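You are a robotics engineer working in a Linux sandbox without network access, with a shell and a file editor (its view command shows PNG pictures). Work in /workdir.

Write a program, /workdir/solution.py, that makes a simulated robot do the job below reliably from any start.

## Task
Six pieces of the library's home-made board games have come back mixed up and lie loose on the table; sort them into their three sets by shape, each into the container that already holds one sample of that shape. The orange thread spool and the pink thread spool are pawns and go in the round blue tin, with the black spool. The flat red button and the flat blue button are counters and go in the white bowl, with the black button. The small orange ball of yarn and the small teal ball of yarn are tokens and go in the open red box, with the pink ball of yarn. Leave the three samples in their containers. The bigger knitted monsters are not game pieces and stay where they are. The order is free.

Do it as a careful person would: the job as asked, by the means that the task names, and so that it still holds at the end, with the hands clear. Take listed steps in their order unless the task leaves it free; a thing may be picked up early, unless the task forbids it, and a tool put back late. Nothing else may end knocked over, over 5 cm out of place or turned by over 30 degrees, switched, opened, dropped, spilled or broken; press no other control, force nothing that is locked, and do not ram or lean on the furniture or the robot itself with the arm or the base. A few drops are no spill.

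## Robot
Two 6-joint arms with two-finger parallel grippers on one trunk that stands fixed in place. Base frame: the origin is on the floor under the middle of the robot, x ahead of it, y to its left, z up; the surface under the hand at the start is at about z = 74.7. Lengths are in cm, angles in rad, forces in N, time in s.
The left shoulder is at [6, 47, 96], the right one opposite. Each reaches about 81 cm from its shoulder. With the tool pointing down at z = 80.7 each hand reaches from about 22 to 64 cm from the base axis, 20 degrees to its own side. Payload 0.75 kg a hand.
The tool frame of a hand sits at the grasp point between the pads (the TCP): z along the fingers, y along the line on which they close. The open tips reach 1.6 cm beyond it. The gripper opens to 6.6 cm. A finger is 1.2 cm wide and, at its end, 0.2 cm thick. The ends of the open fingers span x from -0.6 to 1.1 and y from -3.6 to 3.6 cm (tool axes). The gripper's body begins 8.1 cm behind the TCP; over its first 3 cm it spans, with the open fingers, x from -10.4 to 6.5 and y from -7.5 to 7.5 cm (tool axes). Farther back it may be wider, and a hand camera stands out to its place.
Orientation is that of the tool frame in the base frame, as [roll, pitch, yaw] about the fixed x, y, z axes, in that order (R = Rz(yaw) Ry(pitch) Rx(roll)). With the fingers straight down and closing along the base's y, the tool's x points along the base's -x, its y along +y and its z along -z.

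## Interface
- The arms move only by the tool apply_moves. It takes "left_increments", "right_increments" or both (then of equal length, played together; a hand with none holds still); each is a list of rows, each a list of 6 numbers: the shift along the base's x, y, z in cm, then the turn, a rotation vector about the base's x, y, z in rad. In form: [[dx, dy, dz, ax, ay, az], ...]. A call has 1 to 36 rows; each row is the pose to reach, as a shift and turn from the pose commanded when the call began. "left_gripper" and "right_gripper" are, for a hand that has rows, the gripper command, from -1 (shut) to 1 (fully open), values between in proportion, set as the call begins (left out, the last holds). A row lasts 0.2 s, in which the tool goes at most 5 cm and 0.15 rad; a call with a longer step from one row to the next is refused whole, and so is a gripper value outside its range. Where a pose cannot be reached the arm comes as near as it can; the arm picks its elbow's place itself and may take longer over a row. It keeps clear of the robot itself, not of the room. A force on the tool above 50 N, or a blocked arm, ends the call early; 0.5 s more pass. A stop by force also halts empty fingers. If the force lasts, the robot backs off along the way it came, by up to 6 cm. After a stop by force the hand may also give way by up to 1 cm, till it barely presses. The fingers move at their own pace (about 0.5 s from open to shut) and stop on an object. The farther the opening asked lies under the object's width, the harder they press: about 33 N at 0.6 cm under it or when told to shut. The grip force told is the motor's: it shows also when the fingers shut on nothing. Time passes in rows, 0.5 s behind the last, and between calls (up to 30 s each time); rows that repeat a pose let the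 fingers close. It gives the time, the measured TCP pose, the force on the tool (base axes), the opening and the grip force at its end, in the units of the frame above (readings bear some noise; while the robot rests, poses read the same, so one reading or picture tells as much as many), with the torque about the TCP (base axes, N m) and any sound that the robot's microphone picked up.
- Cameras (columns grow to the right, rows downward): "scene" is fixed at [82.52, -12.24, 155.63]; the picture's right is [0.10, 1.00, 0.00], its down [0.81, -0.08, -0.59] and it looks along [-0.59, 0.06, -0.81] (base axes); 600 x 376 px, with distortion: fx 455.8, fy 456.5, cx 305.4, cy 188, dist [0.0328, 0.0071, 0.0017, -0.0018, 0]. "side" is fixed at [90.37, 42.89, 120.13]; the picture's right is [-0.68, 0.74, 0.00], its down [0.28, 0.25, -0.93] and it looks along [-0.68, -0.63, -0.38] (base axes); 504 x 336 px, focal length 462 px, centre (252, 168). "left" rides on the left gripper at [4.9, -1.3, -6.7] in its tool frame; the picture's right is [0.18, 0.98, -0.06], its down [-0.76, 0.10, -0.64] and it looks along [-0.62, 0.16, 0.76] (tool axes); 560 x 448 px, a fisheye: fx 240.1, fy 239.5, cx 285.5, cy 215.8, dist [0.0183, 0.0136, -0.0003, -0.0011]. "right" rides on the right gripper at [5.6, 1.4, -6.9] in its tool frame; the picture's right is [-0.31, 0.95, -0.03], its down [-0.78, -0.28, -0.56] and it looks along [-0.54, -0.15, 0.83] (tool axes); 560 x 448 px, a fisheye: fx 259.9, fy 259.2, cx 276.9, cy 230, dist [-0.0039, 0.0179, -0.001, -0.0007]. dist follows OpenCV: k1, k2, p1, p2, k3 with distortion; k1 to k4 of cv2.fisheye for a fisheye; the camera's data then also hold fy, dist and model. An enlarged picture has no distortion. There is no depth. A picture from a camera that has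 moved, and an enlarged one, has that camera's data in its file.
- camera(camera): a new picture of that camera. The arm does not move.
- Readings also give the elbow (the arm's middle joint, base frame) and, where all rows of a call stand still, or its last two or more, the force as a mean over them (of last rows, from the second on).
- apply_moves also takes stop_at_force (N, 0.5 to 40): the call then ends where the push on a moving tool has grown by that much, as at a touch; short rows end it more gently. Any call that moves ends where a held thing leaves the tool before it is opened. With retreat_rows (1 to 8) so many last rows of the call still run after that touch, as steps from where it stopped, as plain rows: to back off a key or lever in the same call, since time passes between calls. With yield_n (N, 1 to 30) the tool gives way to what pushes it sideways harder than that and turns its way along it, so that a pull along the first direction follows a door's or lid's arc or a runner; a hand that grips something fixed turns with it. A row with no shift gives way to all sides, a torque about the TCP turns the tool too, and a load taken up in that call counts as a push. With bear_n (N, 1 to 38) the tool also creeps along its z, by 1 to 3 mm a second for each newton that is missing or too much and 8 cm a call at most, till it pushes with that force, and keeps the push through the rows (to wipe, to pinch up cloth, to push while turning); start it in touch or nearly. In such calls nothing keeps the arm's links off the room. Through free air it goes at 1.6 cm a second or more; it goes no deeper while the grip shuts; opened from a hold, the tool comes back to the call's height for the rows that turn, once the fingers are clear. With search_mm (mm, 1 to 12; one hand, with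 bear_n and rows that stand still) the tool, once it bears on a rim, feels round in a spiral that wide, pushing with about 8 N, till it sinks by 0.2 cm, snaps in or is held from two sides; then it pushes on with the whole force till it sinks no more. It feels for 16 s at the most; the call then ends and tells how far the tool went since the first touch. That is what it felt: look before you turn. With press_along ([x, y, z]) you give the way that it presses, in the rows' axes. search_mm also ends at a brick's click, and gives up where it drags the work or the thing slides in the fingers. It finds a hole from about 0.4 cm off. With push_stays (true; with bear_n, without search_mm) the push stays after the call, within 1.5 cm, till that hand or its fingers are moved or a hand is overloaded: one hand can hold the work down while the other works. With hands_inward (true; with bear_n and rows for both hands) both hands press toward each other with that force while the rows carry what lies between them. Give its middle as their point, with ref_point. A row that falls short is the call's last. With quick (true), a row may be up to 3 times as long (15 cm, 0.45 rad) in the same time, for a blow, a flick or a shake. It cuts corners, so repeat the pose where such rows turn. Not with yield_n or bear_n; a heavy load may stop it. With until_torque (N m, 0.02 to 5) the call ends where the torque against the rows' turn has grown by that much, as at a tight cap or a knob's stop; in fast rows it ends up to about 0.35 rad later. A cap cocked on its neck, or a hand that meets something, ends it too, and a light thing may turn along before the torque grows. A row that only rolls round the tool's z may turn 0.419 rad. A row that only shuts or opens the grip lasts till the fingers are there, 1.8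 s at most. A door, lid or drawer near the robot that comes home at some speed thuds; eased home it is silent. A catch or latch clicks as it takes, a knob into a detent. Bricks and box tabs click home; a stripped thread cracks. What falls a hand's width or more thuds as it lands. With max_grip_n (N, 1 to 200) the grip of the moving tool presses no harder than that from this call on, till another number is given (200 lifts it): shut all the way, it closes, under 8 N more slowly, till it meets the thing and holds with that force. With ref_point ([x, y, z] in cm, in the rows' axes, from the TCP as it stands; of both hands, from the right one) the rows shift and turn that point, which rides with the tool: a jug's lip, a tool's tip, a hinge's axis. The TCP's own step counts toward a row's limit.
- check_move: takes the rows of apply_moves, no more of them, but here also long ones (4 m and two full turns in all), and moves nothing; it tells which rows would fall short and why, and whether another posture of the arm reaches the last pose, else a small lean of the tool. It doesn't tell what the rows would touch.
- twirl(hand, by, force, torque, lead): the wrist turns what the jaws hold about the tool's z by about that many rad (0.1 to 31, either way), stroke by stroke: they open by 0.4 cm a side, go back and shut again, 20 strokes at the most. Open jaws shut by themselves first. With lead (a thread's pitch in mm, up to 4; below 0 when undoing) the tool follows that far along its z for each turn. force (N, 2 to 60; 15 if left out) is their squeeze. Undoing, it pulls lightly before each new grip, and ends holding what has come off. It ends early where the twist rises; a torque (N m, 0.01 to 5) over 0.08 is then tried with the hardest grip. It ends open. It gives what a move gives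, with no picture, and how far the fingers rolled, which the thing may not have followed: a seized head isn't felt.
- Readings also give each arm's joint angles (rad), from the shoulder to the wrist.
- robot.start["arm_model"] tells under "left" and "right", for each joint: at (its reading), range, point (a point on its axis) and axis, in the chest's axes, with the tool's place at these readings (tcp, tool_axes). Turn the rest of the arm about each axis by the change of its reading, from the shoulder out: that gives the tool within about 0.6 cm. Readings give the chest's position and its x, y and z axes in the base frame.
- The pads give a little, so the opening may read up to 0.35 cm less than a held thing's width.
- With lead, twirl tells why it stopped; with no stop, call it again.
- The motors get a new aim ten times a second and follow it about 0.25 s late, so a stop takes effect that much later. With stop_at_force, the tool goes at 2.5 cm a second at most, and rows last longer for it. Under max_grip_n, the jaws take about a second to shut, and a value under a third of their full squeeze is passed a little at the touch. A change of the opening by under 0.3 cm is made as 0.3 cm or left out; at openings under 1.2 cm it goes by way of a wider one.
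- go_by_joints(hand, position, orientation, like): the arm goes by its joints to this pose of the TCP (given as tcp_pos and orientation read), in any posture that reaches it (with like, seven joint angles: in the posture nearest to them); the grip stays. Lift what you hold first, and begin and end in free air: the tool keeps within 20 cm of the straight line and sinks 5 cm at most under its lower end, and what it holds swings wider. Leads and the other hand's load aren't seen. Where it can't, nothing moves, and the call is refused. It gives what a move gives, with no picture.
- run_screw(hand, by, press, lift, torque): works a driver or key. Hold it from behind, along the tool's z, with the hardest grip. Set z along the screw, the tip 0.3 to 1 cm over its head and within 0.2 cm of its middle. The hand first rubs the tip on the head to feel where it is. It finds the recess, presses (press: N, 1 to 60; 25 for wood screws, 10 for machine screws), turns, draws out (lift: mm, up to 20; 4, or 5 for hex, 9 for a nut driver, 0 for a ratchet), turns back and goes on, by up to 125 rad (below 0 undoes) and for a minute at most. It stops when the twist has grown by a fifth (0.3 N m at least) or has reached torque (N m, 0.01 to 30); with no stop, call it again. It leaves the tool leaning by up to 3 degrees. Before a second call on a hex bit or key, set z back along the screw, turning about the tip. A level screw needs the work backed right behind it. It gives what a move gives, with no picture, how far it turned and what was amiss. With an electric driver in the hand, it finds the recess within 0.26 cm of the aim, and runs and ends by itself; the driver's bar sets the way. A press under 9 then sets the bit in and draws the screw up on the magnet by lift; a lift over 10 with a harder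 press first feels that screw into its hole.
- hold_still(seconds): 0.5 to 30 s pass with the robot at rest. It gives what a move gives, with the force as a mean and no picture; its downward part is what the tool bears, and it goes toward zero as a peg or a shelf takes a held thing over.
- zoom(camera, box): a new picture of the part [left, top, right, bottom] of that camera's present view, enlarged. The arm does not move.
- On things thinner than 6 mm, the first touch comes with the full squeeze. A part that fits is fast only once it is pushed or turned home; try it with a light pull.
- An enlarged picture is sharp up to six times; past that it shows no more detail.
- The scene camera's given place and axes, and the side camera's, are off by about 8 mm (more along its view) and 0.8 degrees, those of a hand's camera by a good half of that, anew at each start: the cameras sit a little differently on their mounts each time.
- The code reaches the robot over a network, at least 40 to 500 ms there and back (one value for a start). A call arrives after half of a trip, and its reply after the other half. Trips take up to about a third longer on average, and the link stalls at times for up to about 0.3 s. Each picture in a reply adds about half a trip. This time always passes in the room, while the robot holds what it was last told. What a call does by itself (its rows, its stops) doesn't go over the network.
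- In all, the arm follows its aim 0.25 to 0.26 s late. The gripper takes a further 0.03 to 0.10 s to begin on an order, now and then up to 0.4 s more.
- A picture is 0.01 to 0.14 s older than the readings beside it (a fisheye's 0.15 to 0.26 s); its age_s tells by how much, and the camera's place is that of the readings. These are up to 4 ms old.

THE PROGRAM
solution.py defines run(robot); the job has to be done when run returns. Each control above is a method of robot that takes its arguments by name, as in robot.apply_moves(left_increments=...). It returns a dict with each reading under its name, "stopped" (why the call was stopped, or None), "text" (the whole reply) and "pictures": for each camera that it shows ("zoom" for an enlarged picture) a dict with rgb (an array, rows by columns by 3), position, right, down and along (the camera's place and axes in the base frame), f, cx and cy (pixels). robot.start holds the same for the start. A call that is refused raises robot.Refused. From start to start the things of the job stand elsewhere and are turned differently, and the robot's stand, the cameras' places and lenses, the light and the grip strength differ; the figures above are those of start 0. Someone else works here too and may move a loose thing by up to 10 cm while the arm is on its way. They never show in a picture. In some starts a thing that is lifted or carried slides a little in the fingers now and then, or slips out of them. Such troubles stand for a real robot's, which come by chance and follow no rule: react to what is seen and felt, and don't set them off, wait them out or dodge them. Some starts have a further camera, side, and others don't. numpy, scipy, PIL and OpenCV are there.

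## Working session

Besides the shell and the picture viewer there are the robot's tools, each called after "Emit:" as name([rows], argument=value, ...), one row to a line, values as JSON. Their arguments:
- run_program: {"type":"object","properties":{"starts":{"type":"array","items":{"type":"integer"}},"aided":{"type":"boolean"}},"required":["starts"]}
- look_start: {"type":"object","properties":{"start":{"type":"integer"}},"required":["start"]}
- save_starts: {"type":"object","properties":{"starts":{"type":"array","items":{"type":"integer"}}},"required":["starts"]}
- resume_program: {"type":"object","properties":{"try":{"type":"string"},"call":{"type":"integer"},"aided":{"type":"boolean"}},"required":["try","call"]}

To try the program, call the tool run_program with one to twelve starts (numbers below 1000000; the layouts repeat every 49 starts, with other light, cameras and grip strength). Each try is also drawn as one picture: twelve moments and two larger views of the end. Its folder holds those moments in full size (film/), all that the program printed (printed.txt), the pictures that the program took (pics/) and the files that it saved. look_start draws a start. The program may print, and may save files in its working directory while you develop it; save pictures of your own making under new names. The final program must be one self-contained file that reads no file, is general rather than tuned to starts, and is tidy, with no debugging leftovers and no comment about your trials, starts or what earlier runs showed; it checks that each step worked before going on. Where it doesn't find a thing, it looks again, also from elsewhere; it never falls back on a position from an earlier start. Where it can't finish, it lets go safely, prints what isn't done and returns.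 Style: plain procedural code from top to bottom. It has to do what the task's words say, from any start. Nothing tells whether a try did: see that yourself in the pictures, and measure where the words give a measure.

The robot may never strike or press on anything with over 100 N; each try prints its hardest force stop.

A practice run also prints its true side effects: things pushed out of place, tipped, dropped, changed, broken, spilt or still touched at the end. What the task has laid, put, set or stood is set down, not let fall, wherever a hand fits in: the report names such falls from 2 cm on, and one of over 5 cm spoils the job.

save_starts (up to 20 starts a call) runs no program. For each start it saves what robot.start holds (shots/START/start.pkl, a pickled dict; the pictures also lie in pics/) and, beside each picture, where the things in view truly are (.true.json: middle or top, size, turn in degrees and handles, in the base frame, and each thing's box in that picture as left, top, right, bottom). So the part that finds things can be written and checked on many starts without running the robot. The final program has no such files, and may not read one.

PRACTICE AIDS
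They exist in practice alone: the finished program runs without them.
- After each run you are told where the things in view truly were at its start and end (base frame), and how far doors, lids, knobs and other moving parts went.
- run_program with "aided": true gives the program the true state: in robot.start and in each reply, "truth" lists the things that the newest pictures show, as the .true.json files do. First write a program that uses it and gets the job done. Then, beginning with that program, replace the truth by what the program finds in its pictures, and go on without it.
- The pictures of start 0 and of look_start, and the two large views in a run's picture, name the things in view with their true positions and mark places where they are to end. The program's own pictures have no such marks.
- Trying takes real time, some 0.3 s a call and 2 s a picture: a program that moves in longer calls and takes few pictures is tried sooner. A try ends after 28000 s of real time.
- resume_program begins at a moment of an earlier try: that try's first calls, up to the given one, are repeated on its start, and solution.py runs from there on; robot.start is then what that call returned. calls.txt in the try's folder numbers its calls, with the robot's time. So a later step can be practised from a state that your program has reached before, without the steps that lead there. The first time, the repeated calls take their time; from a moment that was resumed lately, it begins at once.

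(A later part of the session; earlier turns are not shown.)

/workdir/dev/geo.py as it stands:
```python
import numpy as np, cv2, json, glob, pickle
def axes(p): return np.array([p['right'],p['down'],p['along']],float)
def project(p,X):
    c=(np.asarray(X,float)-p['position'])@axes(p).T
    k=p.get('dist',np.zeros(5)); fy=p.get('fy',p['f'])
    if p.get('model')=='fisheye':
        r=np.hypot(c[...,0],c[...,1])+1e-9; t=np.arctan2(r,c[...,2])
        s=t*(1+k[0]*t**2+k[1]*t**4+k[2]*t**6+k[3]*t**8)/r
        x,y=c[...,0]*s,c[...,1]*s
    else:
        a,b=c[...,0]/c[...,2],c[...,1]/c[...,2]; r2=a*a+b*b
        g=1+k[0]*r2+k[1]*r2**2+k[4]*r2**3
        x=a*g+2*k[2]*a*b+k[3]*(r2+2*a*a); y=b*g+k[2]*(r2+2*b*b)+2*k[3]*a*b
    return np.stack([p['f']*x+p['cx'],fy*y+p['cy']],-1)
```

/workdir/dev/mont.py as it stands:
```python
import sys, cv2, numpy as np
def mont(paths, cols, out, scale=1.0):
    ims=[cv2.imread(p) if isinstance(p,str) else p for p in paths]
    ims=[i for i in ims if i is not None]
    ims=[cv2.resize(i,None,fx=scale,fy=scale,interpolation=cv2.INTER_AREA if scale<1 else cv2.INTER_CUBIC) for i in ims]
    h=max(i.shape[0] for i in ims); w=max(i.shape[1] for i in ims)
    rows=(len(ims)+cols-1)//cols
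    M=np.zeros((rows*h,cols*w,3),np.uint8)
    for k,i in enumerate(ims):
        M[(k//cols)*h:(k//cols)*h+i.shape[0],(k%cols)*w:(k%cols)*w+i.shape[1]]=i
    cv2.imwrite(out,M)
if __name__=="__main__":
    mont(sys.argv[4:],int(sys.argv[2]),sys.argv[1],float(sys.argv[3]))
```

View /workdir/dev/m1.png

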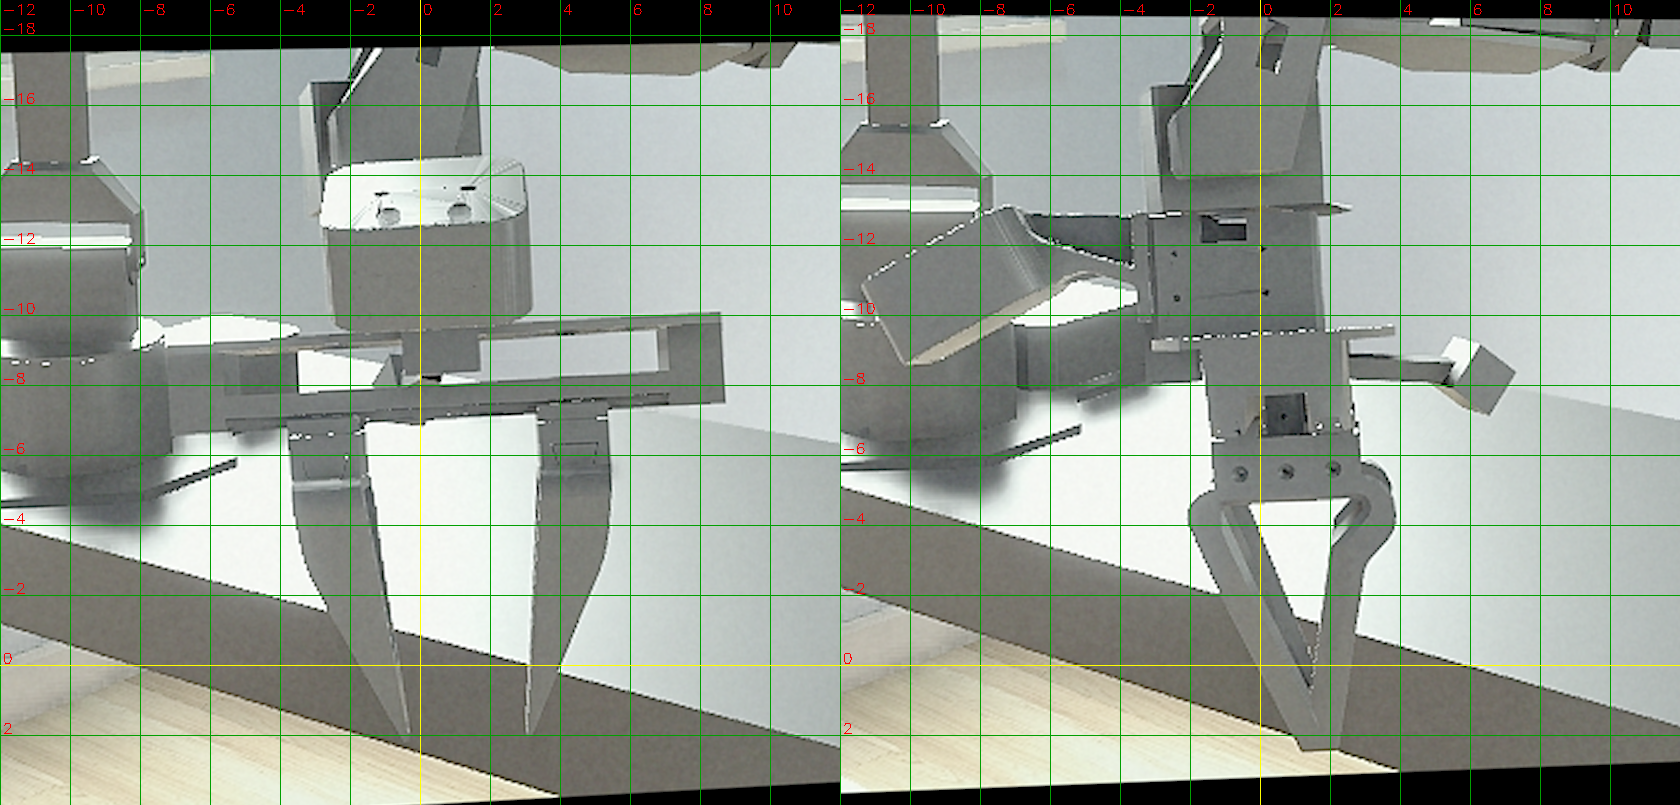

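```bash
cd /workdir; cat > solution.py <<'E'
import numpy as np, pickle
from scipy.spatial.transform import Rotation as Rot
LOG=[]
def run(robot):
    st=robot.start
    C={h:[np.array(st[h+'_tcp_pos']),Rot.from_euler('xyz',st[h+'_orientation'])] for h in('left','right')}
    LOG.append(('start',None,st,None))
    def go(h,p,R,grip=None,step=3,hold=1,**kw):
        p0,R0=C[h]
        d=np.array(p)-p0; w=(R*R0.inv()).as_rotvec()
        n=int(max(1,np.ceil(np.linalg.norm(d)/step),np.ceil(np.linalg.norm(w)/0.12)))
        rows=[list(np.r_[d,w]*min(1,(i+1)/n)) for i in range(n+hold)]
        a={h+'_increments':rows}
        if grip is not None: a[h+'_gripper']=grip
        r=robot.apply_moves(**a,**kw); C[h]=[np.array(p,float),R]
        LOG.append(('move',h,r,(np.array(p,float),R.as_matrix())))
    def ori(yaw,pitch): return Rot.from_euler('z',yaw)*Rot.from_euler('y',-pitch)*Rot.from_matrix(np.diag([-1.,1,-1]))
    T=st['truth']
    zt=[t for t in T if 'box' in t['name']][0]['foot_top_z'][0]
    P=np.array([t['centre'] for t in T if t['name'] in('button','thread spool','yarn oddment')])
    m=P.mean(0)
    for h,s in(('right',-1),('left',1)):
        go(h,[33,44*s,106],ori(0,0))
    for h,s in(('right',-1),('left',1)):
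        sh=np.array([6,47*s]); v=m[:2]-sh; r=np.linalg.norm(v)
        if r>80: continue
        az=np.arctan2(v[1],v[0]); y0=0 if abs(m[1])<30 else az
        for dr,da,z,yaw,pitch in [(-12,0,22,0,0),(-4,0.1*s,22,0,0.1),(-12,0.15*s,16,0,0),(-5,0,16,0,0.1),(-8,0,20,0.8,0),(-8,0,20,1.6,0),(-8,0,20,-0.8,0),(-8,0,20,-1.6,0),(-8,0.1*s,20,0,0.35),(-12,0,22,0,0)]:
            q=sh+(min(r,58)+dr)*np.array([np.cos(az+da),np.sin(az+da)])
            R=ori(y0 if yaw==0 else az+yaw,pitch)
            go(h,[q[0],q[1],zt+z],R)
            go(h,[q[0],q[1],zt+z],R)
            LOG.append(('pic',h,robot.camera(camera=h),None))
        go(h,[33,44*s,106],ori(0,0))
    pickle.dump(LOG,open('log.pkl','wb'))
E
```

```text
(no output)
```

Emit:
run_program(starts=[2,4,5], aided=true)

```text
start 2: the program ran to its end; ended at 91 s after 64 calls; force stops 0; side effects: none; picture: runs/004_start2/film.png
truly, at the start (base frame, cm): thread spool middle [36.6, 6.2, 76.4], turned 149.0 degrees; biscuit tin middle [51.8, 9.3, 77.6], turned -96.0 degrees; thread spool middle [37.9, -1.6, 76.4], turned 38.0 degrees; button middle [32.9, -31.7, 74.5], turned -18.0 degrees; bead bowl middle [51.9, -8.8, 76.5], turned -96.0 degrees; button middle [36.5, 3.1, 74.5], turned 84.0 degrees; yarn oddment middle [38.5, -22.0, 75.8]; gift box middle [48.2, -25.5, 78.9], turned -96.0 degrees; yarn oddment middle [37.7, -8.9, 75.8]; thread spool middle [51.8, 9.3, 76.7], turned -96.0 degrees; button middle [51.9, -8.8, 75.3], turned -96.0 degrees; yarn oddment middle [48.2, -25.5, 76.0]
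truly, at the end (base frame, cm): thread spool middle [36.6, 6.2, 76.4], turned 149.0 degrees; biscuit tin middle [51.8, 9.3, 77.6], turned -96.0 degrees; thread spool middle [37.9, -1.6, 76.4], turned 38.0 degrees; button middle [32.9, -31.7, 74.5], turned -18.0 degrees; bead bowl middle [51.9, -8.8, 76.5], turned -96.0 degrees; button middle [36.5, 3.1, 74.5], turned 84.0 degrees; yarn oddment middle [38.5, -22.0, 75.8]; gift box middle [48.2, -25.5, 78.9], turned -96.0 degrees; yarn oddment middle [37.7, -8.9, 75.8]; eyeless monster topper middle [55.7, -38.5, 75.9], turned -54.0 degrees; yarn oddment middle [48.2, -25.5, 76.0]; knitted square middle [57.5, -53.0, 74.6], its own corners [[54.1, -47.3, 74.8], [53.7, -57.4, 74.6], [60.6, -58.6, 74.6], [60.9, -48.6, 74.6]], 100% lying open; knitted eye middle [54.7, -62.7, 75.6], turned -96.0 degrees; knitted eye middle [54.3, -66.8, 75.8], turned -46.0 degrees; knitting mill crank middle [72.8, 32.4, 91.1], turned to 0.0 degrees (shut 0.0, open 360.0); knitted eye middle [58.9, -63.2, 75.8], turned 54.0 degrees
truly, parts that move: knitting mill crank turns from 0 (shut) to 360 (open) degrees: 0 at the start, 0 to 0 on the way, 0 at the end; needle ring turns from 0 (shut) to 360 (open) degrees: 0 at the start, 0 to 0 on the way, 0 at the end; counter reset button slides from 0 (shut) to 4 (open) mm: -0 at the start, -0 to -0 on the way, -0 at the end; row counter button slides from 0 (shut) to 4 (open) mm: -0 at the start, -0 to -0 on the way, -0 at the end

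start 4: the program ran to its end; ended at 38 s after 33 calls; force stops 0; side effects: none; picture: runs/004_start4/film.png
truly, at the start (base frame, cm): thread spool middle [57.1, -34.9, 78.0], turned -4.0 degrees; biscuit tin middle [63.8, -52.8, 79.0], turned -130.0 degrees; thread spool middle [38.8, -57.9, 78.0], turned 155.0 degrees; button middle [27.8, -73.7, 76.0], turned 170.0 degrees; bead bowl middle [53.9, -67.9, 78.0], turned -130.0 degrees; button middle [48.0, -52.4, 76.0], turned 67.0 degrees; yarn oddment middle [42.0, -65.8, 77.3]; gift box middle [41.5, -79.7, 80.6], turned -130.0 degrees; yarn oddment middle [48.0, -60.8, 77.3]; thread spool middle [63.8, -52.8, 78.3], turned -130.0 degrees; button middle [53.9, -67.9, 76.8], turned -130.0 degrees
truly, at the end (base frame, cm): thread spool middle [57.1, -34.9, 78.0], turned -4.0 degrees; biscuit tin middle [63.8, -52.8, 79.0], turned -130.0 degrees; thread spool middle [38.8, -57.9, 78.0], turned 155.0 degrees; button middle [27.8, -73.7, 76.0], turned 170.0 degrees; bead bowl middle [53.9, -67.9, 78.0], turned -130.0 degrees; button middle [48.0, -52.4, 76.0], turned 67.0 degrees; yarn oddment middle [42.0, -65.8, 77.3]; gift box middle [41.5, -79.7, 80.6], turned -130.0 degrees; yarn oddment middle [48.0, -60.8, 77.3]; thread spool middle [63.8, -52.8, 78.3], turned -130.0 degrees; button middle [53.9, -67.9, 76.8], turned -130.0 degrees
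truly, parts that move: row counter button slides from 0 (shut) to 4 (open) mm: -0 at the start, -0 to -0 on the way, -0 at the end

start 5: the program ran to its end; ended at 95 s after 64 calls; force stops 0; side effects: none; picture: runs/004_start5/film.png
truly, at the start (base frame, cm): thread spool middle [37.0, 31.2, 76.3], turned -174.0 degrees; biscuit tin middle [50.4, 24.1, 77.3], turned -88.0 degrees; thread spool middle [43.5, 0.1, 76.3], turned 170.0 degrees; button middle [39.7, -18.6, 74.3], turned -162.0 degrees; bead bowl middle [53.1, 6.2, 76.2], turned -88.0 degrees; button middle [39.2, 6.9, 74.3], turned -157.0 degrees; yarn oddment middle [40.7, -8.6, 75.6]; gift box middle [51.7, -10.9, 78.6], turned -88.0 degrees; yarn oddment middle [36.6, 14.2, 75.6]; yarn oddment middle [51.7, -10.9, 75.7]; button middle [53.1, 6.2, 75.0], turned -88.0 degrees; three-eyed monster topper middle [65.4, -16.6, 76.2], turned -70.0 degrees; thread spool middle [50.4, 24.1, 76.6], turned -88.0 degrees; eyeless monster topper middle [63.4, -25.4, 75.7], turned -76.0 degrees
truly, at the end (base frame, cm): thread spool middle [37.0, 31.2, 76.3], turned -174.0 degrees; biscuit tin middle [50.4, 24.1, 77.3], turned -88.0 degrees; thread spool middle [43.5, 0.1, 76.3], turned 170.0 degrees; button middle [39.7, -18.6, 74.3], turned -162.0 degrees; bead bowl middle [53.1, 6.2, 76.2], turned -88.0 degrees; button middle [39.2, 6.9, 74.3], turned -157.0 degrees; yarn oddment middle [40.7, -8.6, 75.6]; gift box middle [51.7, -10.9, 78.6], turned -88.0 degrees; yarn oddment middle [36.6, 14.2, 75.6]; counter reset button middle [60.0, 58.9, 90.4], slid to -0.0 (shut 0.0, open 0.4); knitting mill crank middle [68.0, 49.9, 90.9], turned to 0.0 degrees (shut 0.0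, open 360.0); thread spool middle [50.4, 24.1, 76.6], turned -88.0 degrees; knitted eye middle [58.6, -49.2, 75.5], turned -57.0 degrees; knitted eye middle [60.6, -52.3, 75.4], turned -7.0 degrees; needle ring middle [67.6, 61.3, 89.2], turned to 0.0 degrees (shut 0.0, open 360.0); knitted eye middle [62.0, -46.9, 75.5], turned 93.0 degrees
truly, parts that move: counter reset button slides from 0 (shut) to 4 (open) mm: -0 at the start, -0 to -0 on the way, -0 at the end; knitting mill crank turns from 0 (shut) to 360 (open) degrees: 0 at the start, 0 to 0 on the way, 0 at the end; needle ring turns from 0 (shut) to 360 (open) degrees: 0 at the start, 0 to 0 on the way, 0 at the end; row counter button slides from 0 (shut) to 4 (open) mm: -0 at the start, -0 to -0 on the way, -0 at the end
```

```bash
cd /workdir; cat >> dev/geo.py <<'E'
def truth(i):
    th={}
    for f in glob.glob(f'/workdir/shots/{i}/pics/*.true.json'):
        for t in json.load(open(f))['things']: th[(t['name'],tuple(t['centre']))]=t
    return list(th.values())
E
python3 - <<'E'
import sys; sys.path.insert(0,'dev')
from geo import *
from mont import mont
ims=[]
for i in range(20):
    s=pickle.load(open(f'shots/{i}/start.pkl','rb')); T=truth(i)
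    zt=[t for t in T if 'box' in t['name']][0]['foot_top_z'][0]
    cont=[np.array(t['centre'][:2]) for t in T if t['name'] in('gift box','bead bowl','biscuit tin')]
    P=sorted([t for t in T if t['name'] in('button','thread spool','yarn oddment') and min(np.linalg.norm(c-t['centre'][:2]) for c in cont)>2],key=lambda t:(t['name'],t['centre'][1]))
    for cs in (['scene'],['left','right']):
        for t in P:
            c=min(cs,key=lambda c:np.linalg.norm(s['pictures'][c]['position']-t['centre'])); p=s['pictures'][c]
            u=project(p,t['centre'])
            ims.append(cv2.resize(cv2.getRectSubPix(p['rgb'][...,::-1].copy(),(48,48),tuple(map(float,u))),(72,72)))
mont(ims,24,'dev/m1.png')
E
```

```text
(no output)
```

View /workdir/dev/m1.png

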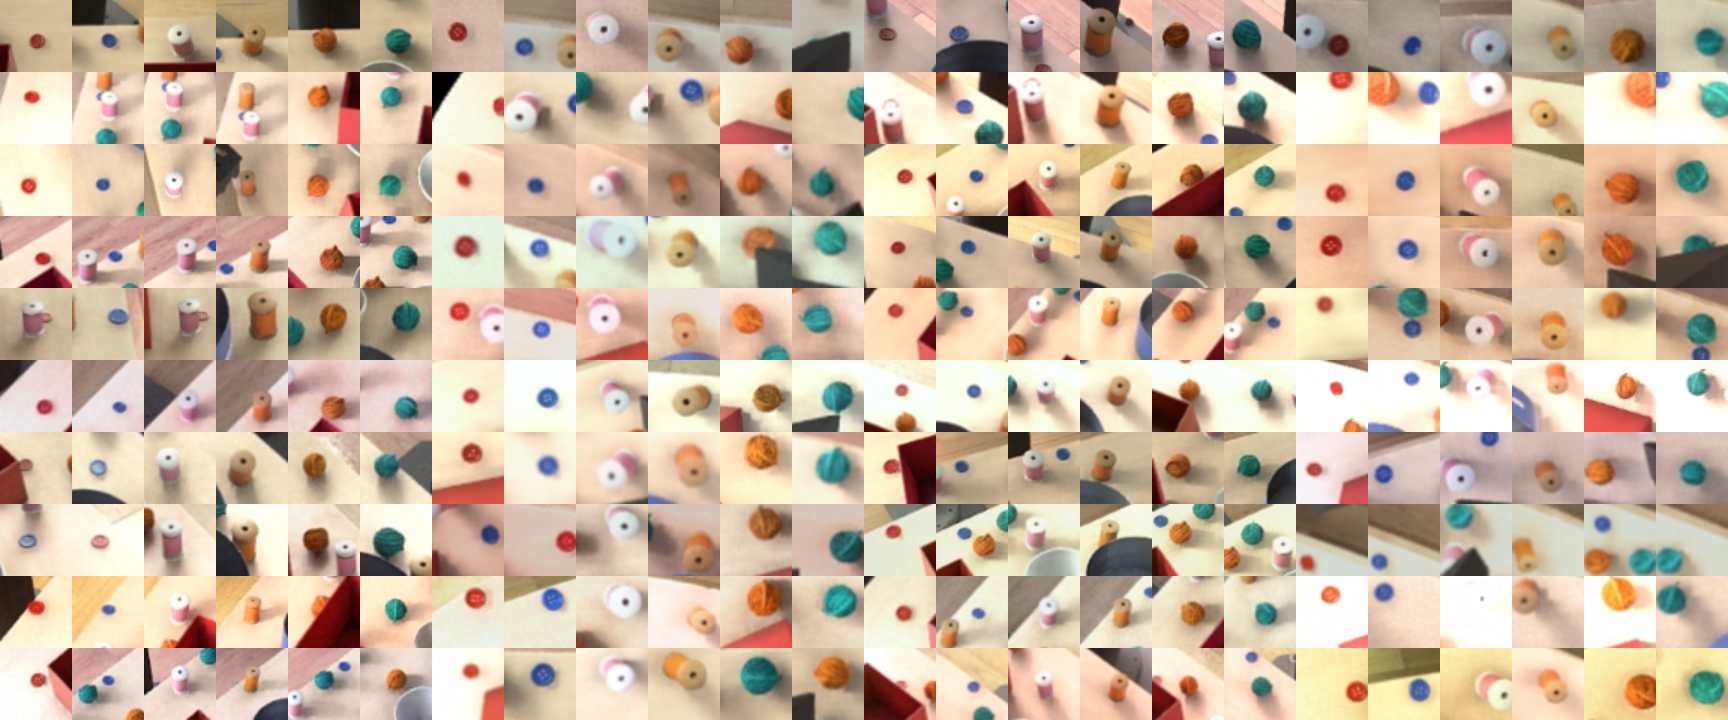

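```bash
cd /workdir; python3 dev/mont.py dev/m1.png 4 0.8 shots/{17,11,18,19}/pics/000_right.png shots/{3,11,15,8}/pics/000_left.png $(ls runs/004_start2/pics/*right.png | sed -n '2p;4p;6p;7p')
cat > dev/pnp.py <<'E'
import sys; sys.path.insert(0,'/workdir/dev')
from geo import *
from scipy.optimize import least_squares
from scipy.spatial.transform import Rotation as Rot
from scipy import ndimage as ndi
np.set_printoptions(precision=1,suppress=True,linewidth=200)
def blobs(p):
    hsv=cv2.cvtColor(cv2.GaussianBlur(p['rgb'],(0,0),0.8).astype(np.float32)/255,cv2.COLOR_RGB2HSV); H,S,V=hsv.transpose(2,0,1)
    out=[]
    for kind,m in (('button',((H<10)|(H>345))&(S>0.55)),('button',(H>205)&(H<245)&(S>0.35)),('yarn oddment',(H>140)&(H<200)&(S>0.3)),('yarn oddment',(H>12)&(H<42)&(S>0.58))):
        m=ndi.binary_fill_holes(ndi.binary_opening(m&(V>0.15)))
        n,l,s,c=cv2.connectedComponentsWithStats(m.astype(np.uint8))
        out+=[(kind,c[i],s[i,4]) for i in range(1,n) if 40<s[i,4]<4000 and s[i,4]>0.62*s[i,2]*s[i,3]]
    return out
def area(p,t):
    c=np.array(t['centre']); rs=np.random.RandomState(0); d=rs.randn(300,3)
    if t['name']=='button': d[:,2]=0; d=d/np.linalg.norm(d,axis=1)[:,None]*1.1
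    else: d=d/np.linalg.norm(d,axis=1)[:,None]*1.5
    return cv2.contourArea(cv2.convexHull(project(p,c+d).astype(np.float32)))
def moved(p,x,tcp):
    q=dict(p); R=Rot.from_rotvec(x[:3]).as_matrix(); q['right'],q['down'],q['along']=axes(p)@R.T; q['position']=tcp+R@(p['position']-tcp)+x[3:6]; return q
if __name__=='__main__':
  for run in sys.argv[1:]:
    L=pickle.load(open(run+'/log.pkl','rb')); T=[t for t in L[0][2]['truth'] if t['name'] in('button','yarn oddment')]
    for k,(tag,h,r,_) in enumerate(L):
        if tag!='pic': continue
        p=r['pictures'][h]; m=L[k-1][2]; tcp=np.array(m[h+'_tcp_pos']); R=Rot.from_euler('xyz',m[h+'_orientation'])
        B=blobs(p); X=[];U=[]
        for t in T:
            u=project(p,t['centre']); a=area(p,t)
            c=[b for b in B if b[0]==t['name'] and np.linalg.norm(b[1]-u)<32 and 0.75<b[2]/a<1.45]
            if len(c)==1: X.append(t['centre']);U.append(c[0][1])
        lag=f"lag {np.array(L[k-2][2][h+'_tcp_pos'])-L[k-1][3][0]} {tcp-L[k-1][3][0]}"
        if len(X)<3: print(h,len(X),lag); continue
        X=np.array(X);U=np.array(U)
        s=least_squares(lambda x:np.r_[(project(moved(p,x,tcp),X)-U).ravel(),x[3:]/0.4],np.zeros(6),loss='soft_l1')
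        print(run[-6:],h[0],len(X),'base',np.degrees(s.x[:3]),'tool',np.degrees(R.inv().apply(s.x[:3])),'t',s.x[3:],f'{np.abs(s.fun[:-3]).mean():.1f}','q6 %.1f'%m[h+'_joint angles'][6],lag)
E
python3 dev/pnp.py runs/004_start*
```

```text
start2 r 3 base [-0.6  2.3 -6.6] tool [0.6 2.3 6.6] t [ 0.  -0.1  0. ] 0.1 q6 0.8 lag [-0.5 -0.4  0.2] [-0.5 -0.4  0.2]
start2 r 3 base [ 0.   1.7 -6.1] tool [0.6 1.7 6. ] t [ 0.  -0.2  0. ] 0.2 q6 0.8 lag [-0.6 -0.1 -0.2] [-0.6 -0.1 -0.2]
start2 r 3 base [ 0.   1.9 -6.9] tool [-0.1  2.   6.8] t [ 0.  -0.3  0. ] 0.1 q6 0.7 lag [-0.6  0.  -1. ] [-0.6  0.  -1. ]
start2 r 3 base [-0.2  1.2 -6.7] tool [0.9 1.2 6.7] t [ 0.  -0.4 -0.2] 0.2 q6 0.9 lag [-0.5 -0.2 -0.1] [-0.5 -0.2 -0.1]
right 2 lag [-0.4 -0.3 -1.5] [-0.4 -0.3 -1.5]
right 2 lag [-0.3 -0.4 -1.1] [-0.3 -0.4 -1.1]
start2 r 3 base [-0.7  1.9 -6.5] tool [0.5 2.  6.5] t [ 0.  -0.2 -0.1] 0.2 q6 0.8 lag [-0.2 -0.3 -1.1] [-0.2 -0.3 -1.1]
start2 r 3 base [-1.1  2.1 -6.3] tool [2.4 0.9 6.3] t [ 0.  -0.4 -0. ] 0.3 q6 1.6 lag [-0.2 -0.4 -1.2] [-0.2 -0.4 -1.2]
start2 r 3 base [ 0.5  1.1 -7.1] tool [1.8 1.2 6.9] t [ 0.  -0.5 -0.1] 0.3 q6 1.0 lag [-0.2 -0.1 -1.1] [-0.2 -0.1 -1.1]
start2 r 3 base [-0.7  2.2 -6.6] tool [0.6 2.3 6.5] t [ 0.  -0.1  0. ] 0.1 q6 0.8 lag [-0.2 -0.2 -0.9] [-0.2 -0.2 -0.9]
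left 2 lag [-0.2  0.4  0.6] [-0.2  0.4  0.6]
start2 l 3 base [-4.9 -3.3 -2.9] tool [ 5.1 -3.3  2.4] t [-0.  -1.  -0.7] 0.2 q6 0.9 lag [-0.3  0.1  0.4] [-0.2  0.1  0.4]
left 2 lag [-0.3  0.2 -0.7] [-0.3  0.2 -0.7]
start2 l 3 base [-5.4 -1.3 -3.5] tool [ 5.7 -1.3  2.9] t [ 0.1 -1.4 -0.5] 0.2 q6 1.1 lag [-0.1  0.2  0.6] [-0.1  0.2  0.6]
start2 l 3 base [-5.1 -2.2 -2.8] tool [ 4.5 -3.2  2.8] t [ 0.1 -1.3 -0.6] 0.3 q6 0.8 lag [-0.1  0.  -1. ] [-0.2  0.1 -1. ]
left 1 lag [-0.   0.4 -0.9] [-0.   0.4 -0.9]
start2 l 3 base [-5.  -2.1 -2.3] tool [-3.3 -4.3  2.5] t [ 0.1 -1.7 -0.3] 0.4 q6 -0.8 lag [-0.2  0.3 -0.1] [-0.2  0.3 -0.1]
left 2 lag [-0.1  0.3  0.6] [-0.1  0.3  0.6]
left 2 lag [-0.2  0.2  0.2] [-0.2  0.2  0.2]
start2 l 3 base [-4.9 -1.9 -2.8] tool [ 4.9 -2.   2.8] t [ 0.1 -1.2 -0.4] 0.3 q6 1.0 lag [-0.3  0.3 -1.1] [-0.3  0.3 -1.1]
right 2 lag [0.1 0.2 0.4] [0.1 0.2 0.4]
right 2 lag [-0.1  0.3  0.2] [-0.   0.3  0.2]
start4 r 3 base [1.2 0.2 0.7] tool [-1.1  0.5 -0.7] t [ 0.1 -0.1 -0.3] 0.2 q6 -0.2 lag [ 0.  -0.  -0.2] [ 0.  -0.  -0.2]
start4 r 3 base [0.4 0.  0.8] tool [-0.5  0.1 -0.8] t [-0.  -0.1 -0.3] 0.2 q6 -0.0 lag [-0.6  0.   0.3] [-0.6  0.   0.3]
right 2 lag [-0.4  0.2 -1.1] [-0.4  0.2 -1.1]
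right 2 lag [-0.4  0.2 -0.6] [-0.4  0.2 -0.6]
right 2 lag [ 0.  -0.  -0.6] [ 0.  -0.  -0.6]
right 2 lag [-0.3  0.1 -0.6] [-0.3  0.1 -0.6]
start4 r 3 base [0.1 0.1 0.9] tool [-0.4  0.1 -0.8] t [-0.  -0.1 -0.3] 0.1 q6 -0.2 lag [-0.   0.1 -0.5] [-0.   0.1 -0.5]
right 2 lag [-0.6 -0.1  0.1] [-0.6 -0.1  0.1]
start5 r 3 base [ 0.3  2.2 -3.2] tool [-0.2  2.1  3.2] t [ 0.   0.  -0.2] 0.2 q6 0.9 lag [-0.1 -0.2  0.4] [-0.1 -0.2  0.4]
start5 r 3 base [ 0.6  1.8 -2.8] tool [-0.3  1.8  2.9] t [-0.  -0.1 -0.3] 0.3 q6 0.9 lag [-0.2 -0.2  0.3] [-0.2 -0.2  0.3]
start5 r 3 base [ 0.5  2.5 -3.5] tool [-0.5  2.6  3.4] t [ 0.1 -0.2 -0.2] 0.3 q6 0.8 lag [-0.3 -0.2 -1. ] [-0.3 -0.2 -1. ]
start5 r 4 base [ 0.4  1.9 -3.2] tool [-0.1  1.9  3.3] t [ 0.  -0.1 -0.4] 0.3 q6 1.0 lag [-0.1 -0.3  0.4] [-0.1 -0.3  0.4]
start5 r 3 base [-0.1  0.6 -3.1] tool [-0.6 -0.2  3.1] t [ 0.1  0.  -0.3] 0.3 q6 -0.8 lag [-0.3 -0.3 -1.8] [-0.3 -0.2 -1.7]
right 2 lag [-0.1 -0.3 -1. ] [-0.1 -0.3 -1. ]
start5 r 3 base [ 0.1  2.1 -3.2] tool [-0.5  2.1  3.2] t [ 0.  -0.1 -0.3] 0.3 q6 0.8 lag [-0.1 -0.2 -1.4] [-0.1 -0.1 -1.4]
start5 r 3 base [ 0.8  2.7 -3.1] tool [1.  2.7 3. ] t [ 0.  -0.1 -0.2] 0.2 q6 1.6 lag [-0.1 -0.2 -1.4] [-0.1 -0.2 -1.4]
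start5 r 3 base [ 0.9  1.8 -3.3] tool [0.2 1.8 3.4] t [ 0.  -0.2 -0.4] 0.4 q6 1.1 lag [-0.3 -0.  -1.3] [-0.3 -0.  -1.3]
start5 r 3 base [ 0.2  2.2 -3.3] tool [-0.2  2.2  3.2] t [ 0.  -0.  -0.2] 0.3 q6 0.9 lag [-0.1 -0.2 -1.3] [-0.1 -0.2 -1.3]
left 2 lag [-0.3  0.5  0. ] [-0.3  0.4  0. ]
left 2 lag [-0.5  0.1 -0.1] [-0.5  0.1 -0. ]
left 2 lag [-0.3  0.2 -1.1] [-0.3  0.2 -1.1]
left 2 lag [-0.3  0.5 -0. ] [-0.3  0.5 -0. ]
left 2 lag [-0.2  0.1 -1.4] [-0.2  0.1 -1.4]
left 2 lag [-0.2  0.3 -1.4] [-0.2  0.3 -1.4]
left 2 lag [-0.4  0.3 -0.8] [-0.4  0.3 -0.8]
left 1 lag [-0.2  0.4 -0.4] [-0.2  0.4 -0.4]
left 2 lag [-0.3  0.4 -0.9] [-0.2  0.4 -0.9]
left 2 lag [-0.4  0.4 -1.1] [-0.4  0.3 -1. ]
```

View /workdir/dev/m1.png

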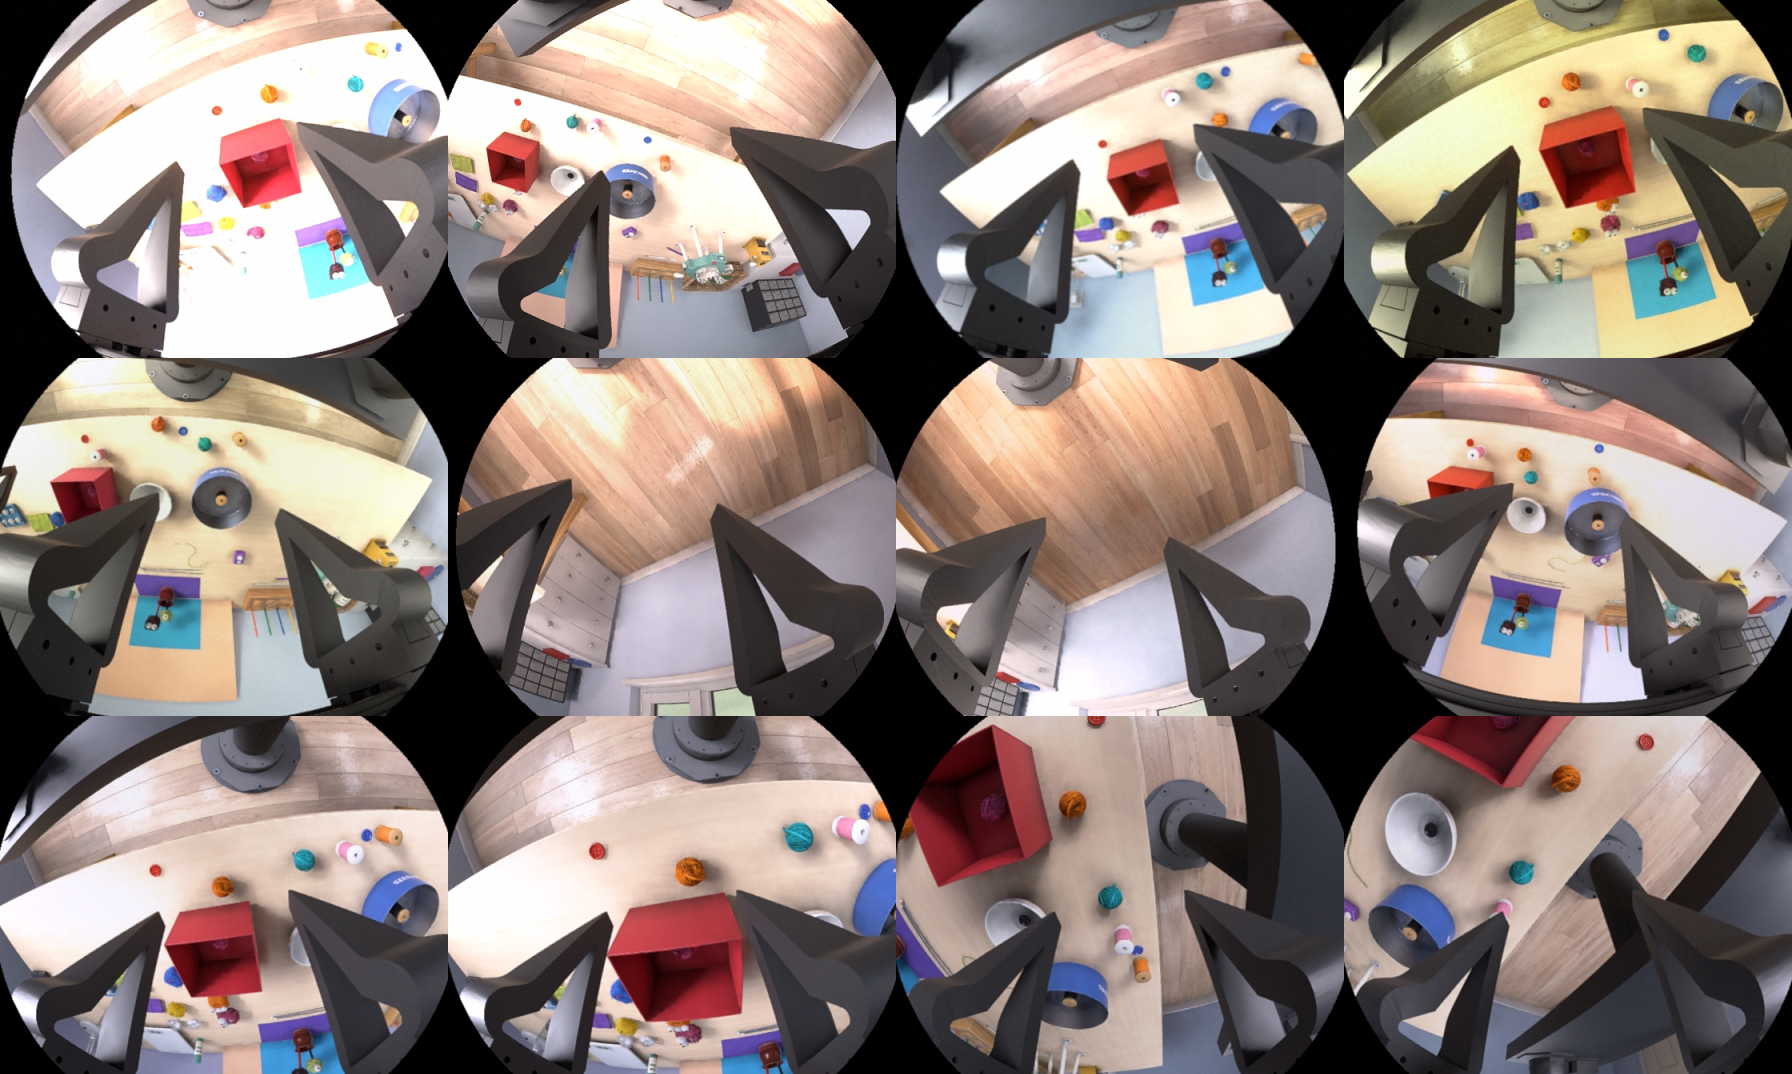

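```bash
cd /workdir; cat > dev/data.py <<'E'
import sys; sys.path.insert(0,'/workdir/dev')
from geo import *
from scipy.optimize import least_squares
from scipy.spatial.transform import Rotation as Rot
def label(T):
    g=lambda n:[t for t in T if t['name']==n]
    box,bowl,tin=g('gift box')[0],g('bead bowl')[0],g('biscuit tin')[0]
    u=np.array(tin['centre'])-box['centre']
    out={'box':box,'bowl':bowl,'tin':tin}
    for n,c,names in(('button',bowl,('red button','blue button','black button')),('thread spool',tin,('pink spool','orange spool','black spool')),('yarn oddment',box,('orange ball','teal ball','pink ball'))):
        ins=[t for t in g(n) if np.hypot(*(np.array(t['centre'])-c['centre'])[:2])<2]
        o=sorted([t for t in g(n) if t not in ins],key=lambda t:u@t['centre'])
        for a,b in zip(names,o): out[a]=b
        if ins: out[names[2]]=ins[0]
    return out
def start_views(i):
    s=pickle.load(open(f'/workdir/shots/{i}/start.pkl','rb')); out={}
    for c,p in s['pictures'].items():
        T=[t for t in json.load(open(f'/workdir/shots/{i}/pics/000_{c}.true.json'))['things'] if t['name'] in('button','thread spool','yarn oddment') and 'box' in t]
        T=[t for t in T if t['box'][0]>0 and t['box'][1]>0 and t['box'][2]<p['rgb'].shape[1]-1 and t['box'][3]<p['rgb'].shape[0]-1]
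        if len(T)<4: continue
        X=np.array([t['centre'] for t in T]); U=np.array([[(t['box'][0]+t['box'][2])/2,(t['box'][1]+t['box'][3])/2] for t in T])
        def mv(x):
            q=dict(p); A=axes(p)@Rot.from_rotvec(x[:3]).as_matrix().T
            q['right'],q['down'],q['along']=A; q['position']=p['position']+x[3:]; return q
        r=least_squares(lambda x:np.r_[(project(mv(x),X)-U).ravel(),x[3:]/1.5],np.zeros(6),loss='soft_l1')
        out[c]=mv(r.x)
    return out
E
python3 - <<'E'
import sys; sys.path.insert(0,'dev')
from data import *
np.set_printoptions(precision=2,suppress=True,linewidth=200)
D={}
for i in range(20):
    T=label(truth(i)); zt=T['box']['foot_top_z'][0]; c0=np.array(T['bowl']['centre'])
    for c,p in start_views(i).items():
        im=cv2.GaussianBlur(p['rgb'],(0,0),0.6).astype(np.float32)
        def samp(X):
            U=project(p,X).reshape(1,-1,2).astype(np.float32); return cv2.remap(im,U[...,0],U[...,1],cv2.INTER_LINEAR)[0]
        g=np.mgrid[-14:15:1,-20:21:1].reshape(2,-1).T
        s=samp(np.c_[g+c0[:2],np.full(len(g),zt)]); v=s.max(1); sat=1-s.min(1)/(v+1)
        ok=(v>0.55*np.percentile(v,90))&(sat<0.45)&(v<250)
        tc=np.median(s[ok]/s[ok].mean(1,keepdims=True),0) if ok.sum()>20 else np.array([1.12,1,.88])
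        D.setdefault('tc',[]).append(np.r_[tc,ok.mean()])
        gain=np.array([1.12,1,.88])/tc
        for n,t in T.items():
            C=np.array(t['centre']); d=p['position']-C; el=np.arctan2(d[2],np.hypot(*d[:2])); d[2]=0; d/=np.linalg.norm(d); e=np.cross([0,0,1],d)
            regs={}
            if 'spool' in n:
                if el<1.15: regs[n]=[C+1.2*d+a*e+[0,0,b] for a in(-.4,0,.4) for b in(-.9,-.5,0)]
                regs[n+' top']=[np.r_[C[:2],t['foot_top_z'][1]]+0.9*np.array([np.cos(a),np.sin(a),0]) for a in np.arange(8)*.785]
            elif 'button' in n or 'ball' in n: regs[n]=[C+r*np.array([np.cos(a),np.sin(a),0]) for a in np.arange(8)*.785 for r in(.4,.7)]
            elif n=='tin' and el<1.1: regs[n]=[C+t['size'][0]/2*d+a*e+[0,0,b] for a in(-1,0,1) for b in(-2,2)]
            elif n=='box': regs[n]=[C+[a,b,z] for a in(-4,0,4) for b in(-4,0,4) for z in(-4,4)]
            elif n=='bowl': regs[n]=[C+[0,0,2]+3.5*np.array([np.cos(a),np.sin(a),0]) for a in np.arange(8)*.785]
            for k,X in regs.items():
                col=np.median(samp(np.array(X)),0)
                if 'black' not in k and (col.max()<90 and col.min()>0.65*col.max() or col.max()<12): continue
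                h=cv2.cvtColor(np.float32([[col,col*gain]])/255,cv2.COLOR_RGB2HSV)[0]
                h[:,0]=(h[:,0]+90)%360-90
                D.setdefault(k,[]).append(h.ravel())
for k,v in D.items():
    q=np.percentile(v,[3,10,50,90,97],axis=0).T
    if k=='tc': print(q); continue
    print(f'{k:17s}',len(v),'rawH',q[0].round(),'H',q[3].round(),'S',q[4],'V',q[5])
E
```

```text
[[1.05 1.08 1.12 1.19 1.2 ]
 [0.95 0.96 1.   1.03 1.04]
 [0.81 0.83 0.88 0.93 0.96]
 [0.2  0.29 0.43 0.59 0.64]]
box               71 rawH [-13.  -9.  -4.   3.   6.] H [-13.  -8.  -2.   3.   5.] S [0.41 0.58 0.72 0.8  0.83] V [0.26 0.29 0.36 0.66 0.8 ]
bowl              53 rawH [-62. -13.  51. 213. 245.] H [ -6.   5.  49. 167. 217.] S [0.01 0.01 0.03 0.07 0.32] V [0.39 0.44 0.58 0.87 0.96]
red button        77 rawH [ -5.   2.   6.  20. 226.] H [  0.   3.   6.  24. 223.] S [0.08 0.32 0.68 0.77 0.8 ] V [0.43 0.52 0.71 0.85 0.93]
blue button       77 rawH [ -1. 135. 223. 229. 233.] H [  1. 217. 223. 228. 232.] S [0.04 0.21 0.52 0.64 0.68] V [0.45 0.5  0.64 0.83 0.92]
black button      71 rawH [-74. -54.  28. 228. 257.] H [-44.  -9.  26. 224. 259.] S [0.01 0.02 0.05 0.2  0.65] V [0.14 0.15 0.25 0.63 0.88]
pink spool        59 rawH [-30. -19.  -9.   3.  10.] H [-23. -17. -10.  -1.   2.] S [0.25 0.29 0.38 0.42 0.47] V [0.45 0.48 0.62 0.94 0.98]
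pink spool top    75 rawH [-77. -27.  51. 213. 259.] H [-81. -23.  52. 203. 222.] S [0.01 0.01 0.03 0.08 0.11] V [0.71 0.78 0.91 1.01 1.03]
orange spool      58 rawH [18. 20. 25. 30. 34.] H [20. 21. 25. 29. 30.] S [0.58 0.64 0.74 0.82 0.85] V [0.45 0.5  0.74 0.97 1.01]
orange spool top  72 rawH [18. 24. 31. 39. 42.] H [27. 28. 31. 35. 36.] S [0.26 0.33 0.39 0.45 0.49] V [0.52 0.59 0.78 0.89 0.92]
black spool       72 rawH [-81. -55.  21. 228. 255.] H [-85. -61.  14. 226. 242.] S [0.03 0.05 0.19 0.53 0.58] V [0.04 0.05 0.08 0.49 0.8 ]
black spool top   74 rawH [-11.  21.  31.  40.  46.] H [ 23.  28.  31.  35. 126.] S [0.06 0.15 0.36 0.42 0.43] V [0.24 0.29 0.71 0.81 0.88]
orange ball       77 rawH [ 18.  20.  23.  30. 185.] H [ 19.  20.  24.  28. 183.] S [0.67 0.72 0.8  0.86 0.88] V [0.41 0.44 0.64 0.86 0.92]
teal ball         73 rawH [ 26. 165. 178. 186. 189.] H [ 26. 168. 177. 183. 185.] S [0.55 0.59 0.66 0.77 0.81] V [0.27 0.31 0.49 0.64 0.81]
pink ball         63 rawH [-23. -21. -13.  -1.   2.] H [-23. -22. -13.  -0.   3.] S [0.58 0.62 0.67 0.74 0.85] V [0.26 0.29 0.41 0.61 0.9 ]
tin               63 rawH [215. 217. 223. 227. 229.] H [217. 218. 222. 225. 227.] S [0.36 0.44 0.52 0.59 0.61] V [0.38 0.44 0.69 0.82 0.9 ]
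```

```bash
cd /workdir; python3 - <<'E'
import sys; sys.path.insert(0,'dev')
from data import *
from mont import mont
ims=[]
for i in (0,2,4,5,10,17):
    s=pickle.load(open(f'shots/{i}/start.pkl','rb'))
    for h in('left','right'):
        p=s['pictures'][h]; P=np.array(s[h+'_tcp_pos']); R=Rot.from_euler('xyz',s[h+'_orientation']).as_matrix()
        print(i,h,((p['position']-P)@R).round(1),(p['along']@R).round(2),p['f'])
        im=p['rgb'][...,::-1].copy()
        for sg in(-1,1):
            pts=np.array([[0.6,3.3,1.6],[-0.6,3.3,1.6],[0.6,3.55,1.6],[2.0,3.7,-2.5],[-2.0,3.7,-2.5],[2.0,5.7,-2.5]])*[1,sg,1]
            U=project(p,P+pts@R.T); u0=U[0]+[0,30]
            c=cv2.resize(cv2.getRectSubPix(im,(100,100),tuple(map(float,u0))),None,fx=3,fy=3,interpolation=cv2.INTER_CUBIC)
            V=((U-u0+50)*3).astype(int)
            for a,b in((0,1),(0,2),(0,3),(1,4),(2,5)): cv2.line(c,tuple(V[a]),tuple(V[b]),(0,255,0),1)
            ims.append(c)
mont(ims,6,'dev/m1.png')
E
```

```text
0 left [ 4.9 -1.3 -6.7] [-0.62  0.16  0.77] 240.1
0 right [ 5.7  1.5 -6.9] [-0.54 -0.15  0.83] 259.9
2 left [ 5.4 -1.3 -7.1] [-0.51  0.18  0.84] 237.7
2 right [ 5.8  1.5 -7. ] [-0.51 -0.14  0.85] 246.2
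4 left [ 5.2 -0.7 -6.5] [-0.55  0.14  0.82] 246.5
4 right [ 5.5  1.6 -7.1] [-0.63 -0.19  0.76] 232.0
5 left [ 4.5 -1.2 -6.7] [-0.56  0.19  0.81] 231.9
5 right [ 5.4  1.8 -6.9] [-0.59 -0.17  0.79] 233.1
10 left [ 4.7 -1.6 -6.8] [-0.59  0.11  0.8 ] 247.9
10 right [ 5.4  1.5 -7.1] [-0.59 -0.12  0.8 ] 228.4
17 left [ 5.  -1.2 -6.6] [-0.62  0.1   0.78] 240.5
17 right [ 5.   1.6 -7. ] [-0.58 -0.17  0.79] 240.0
```

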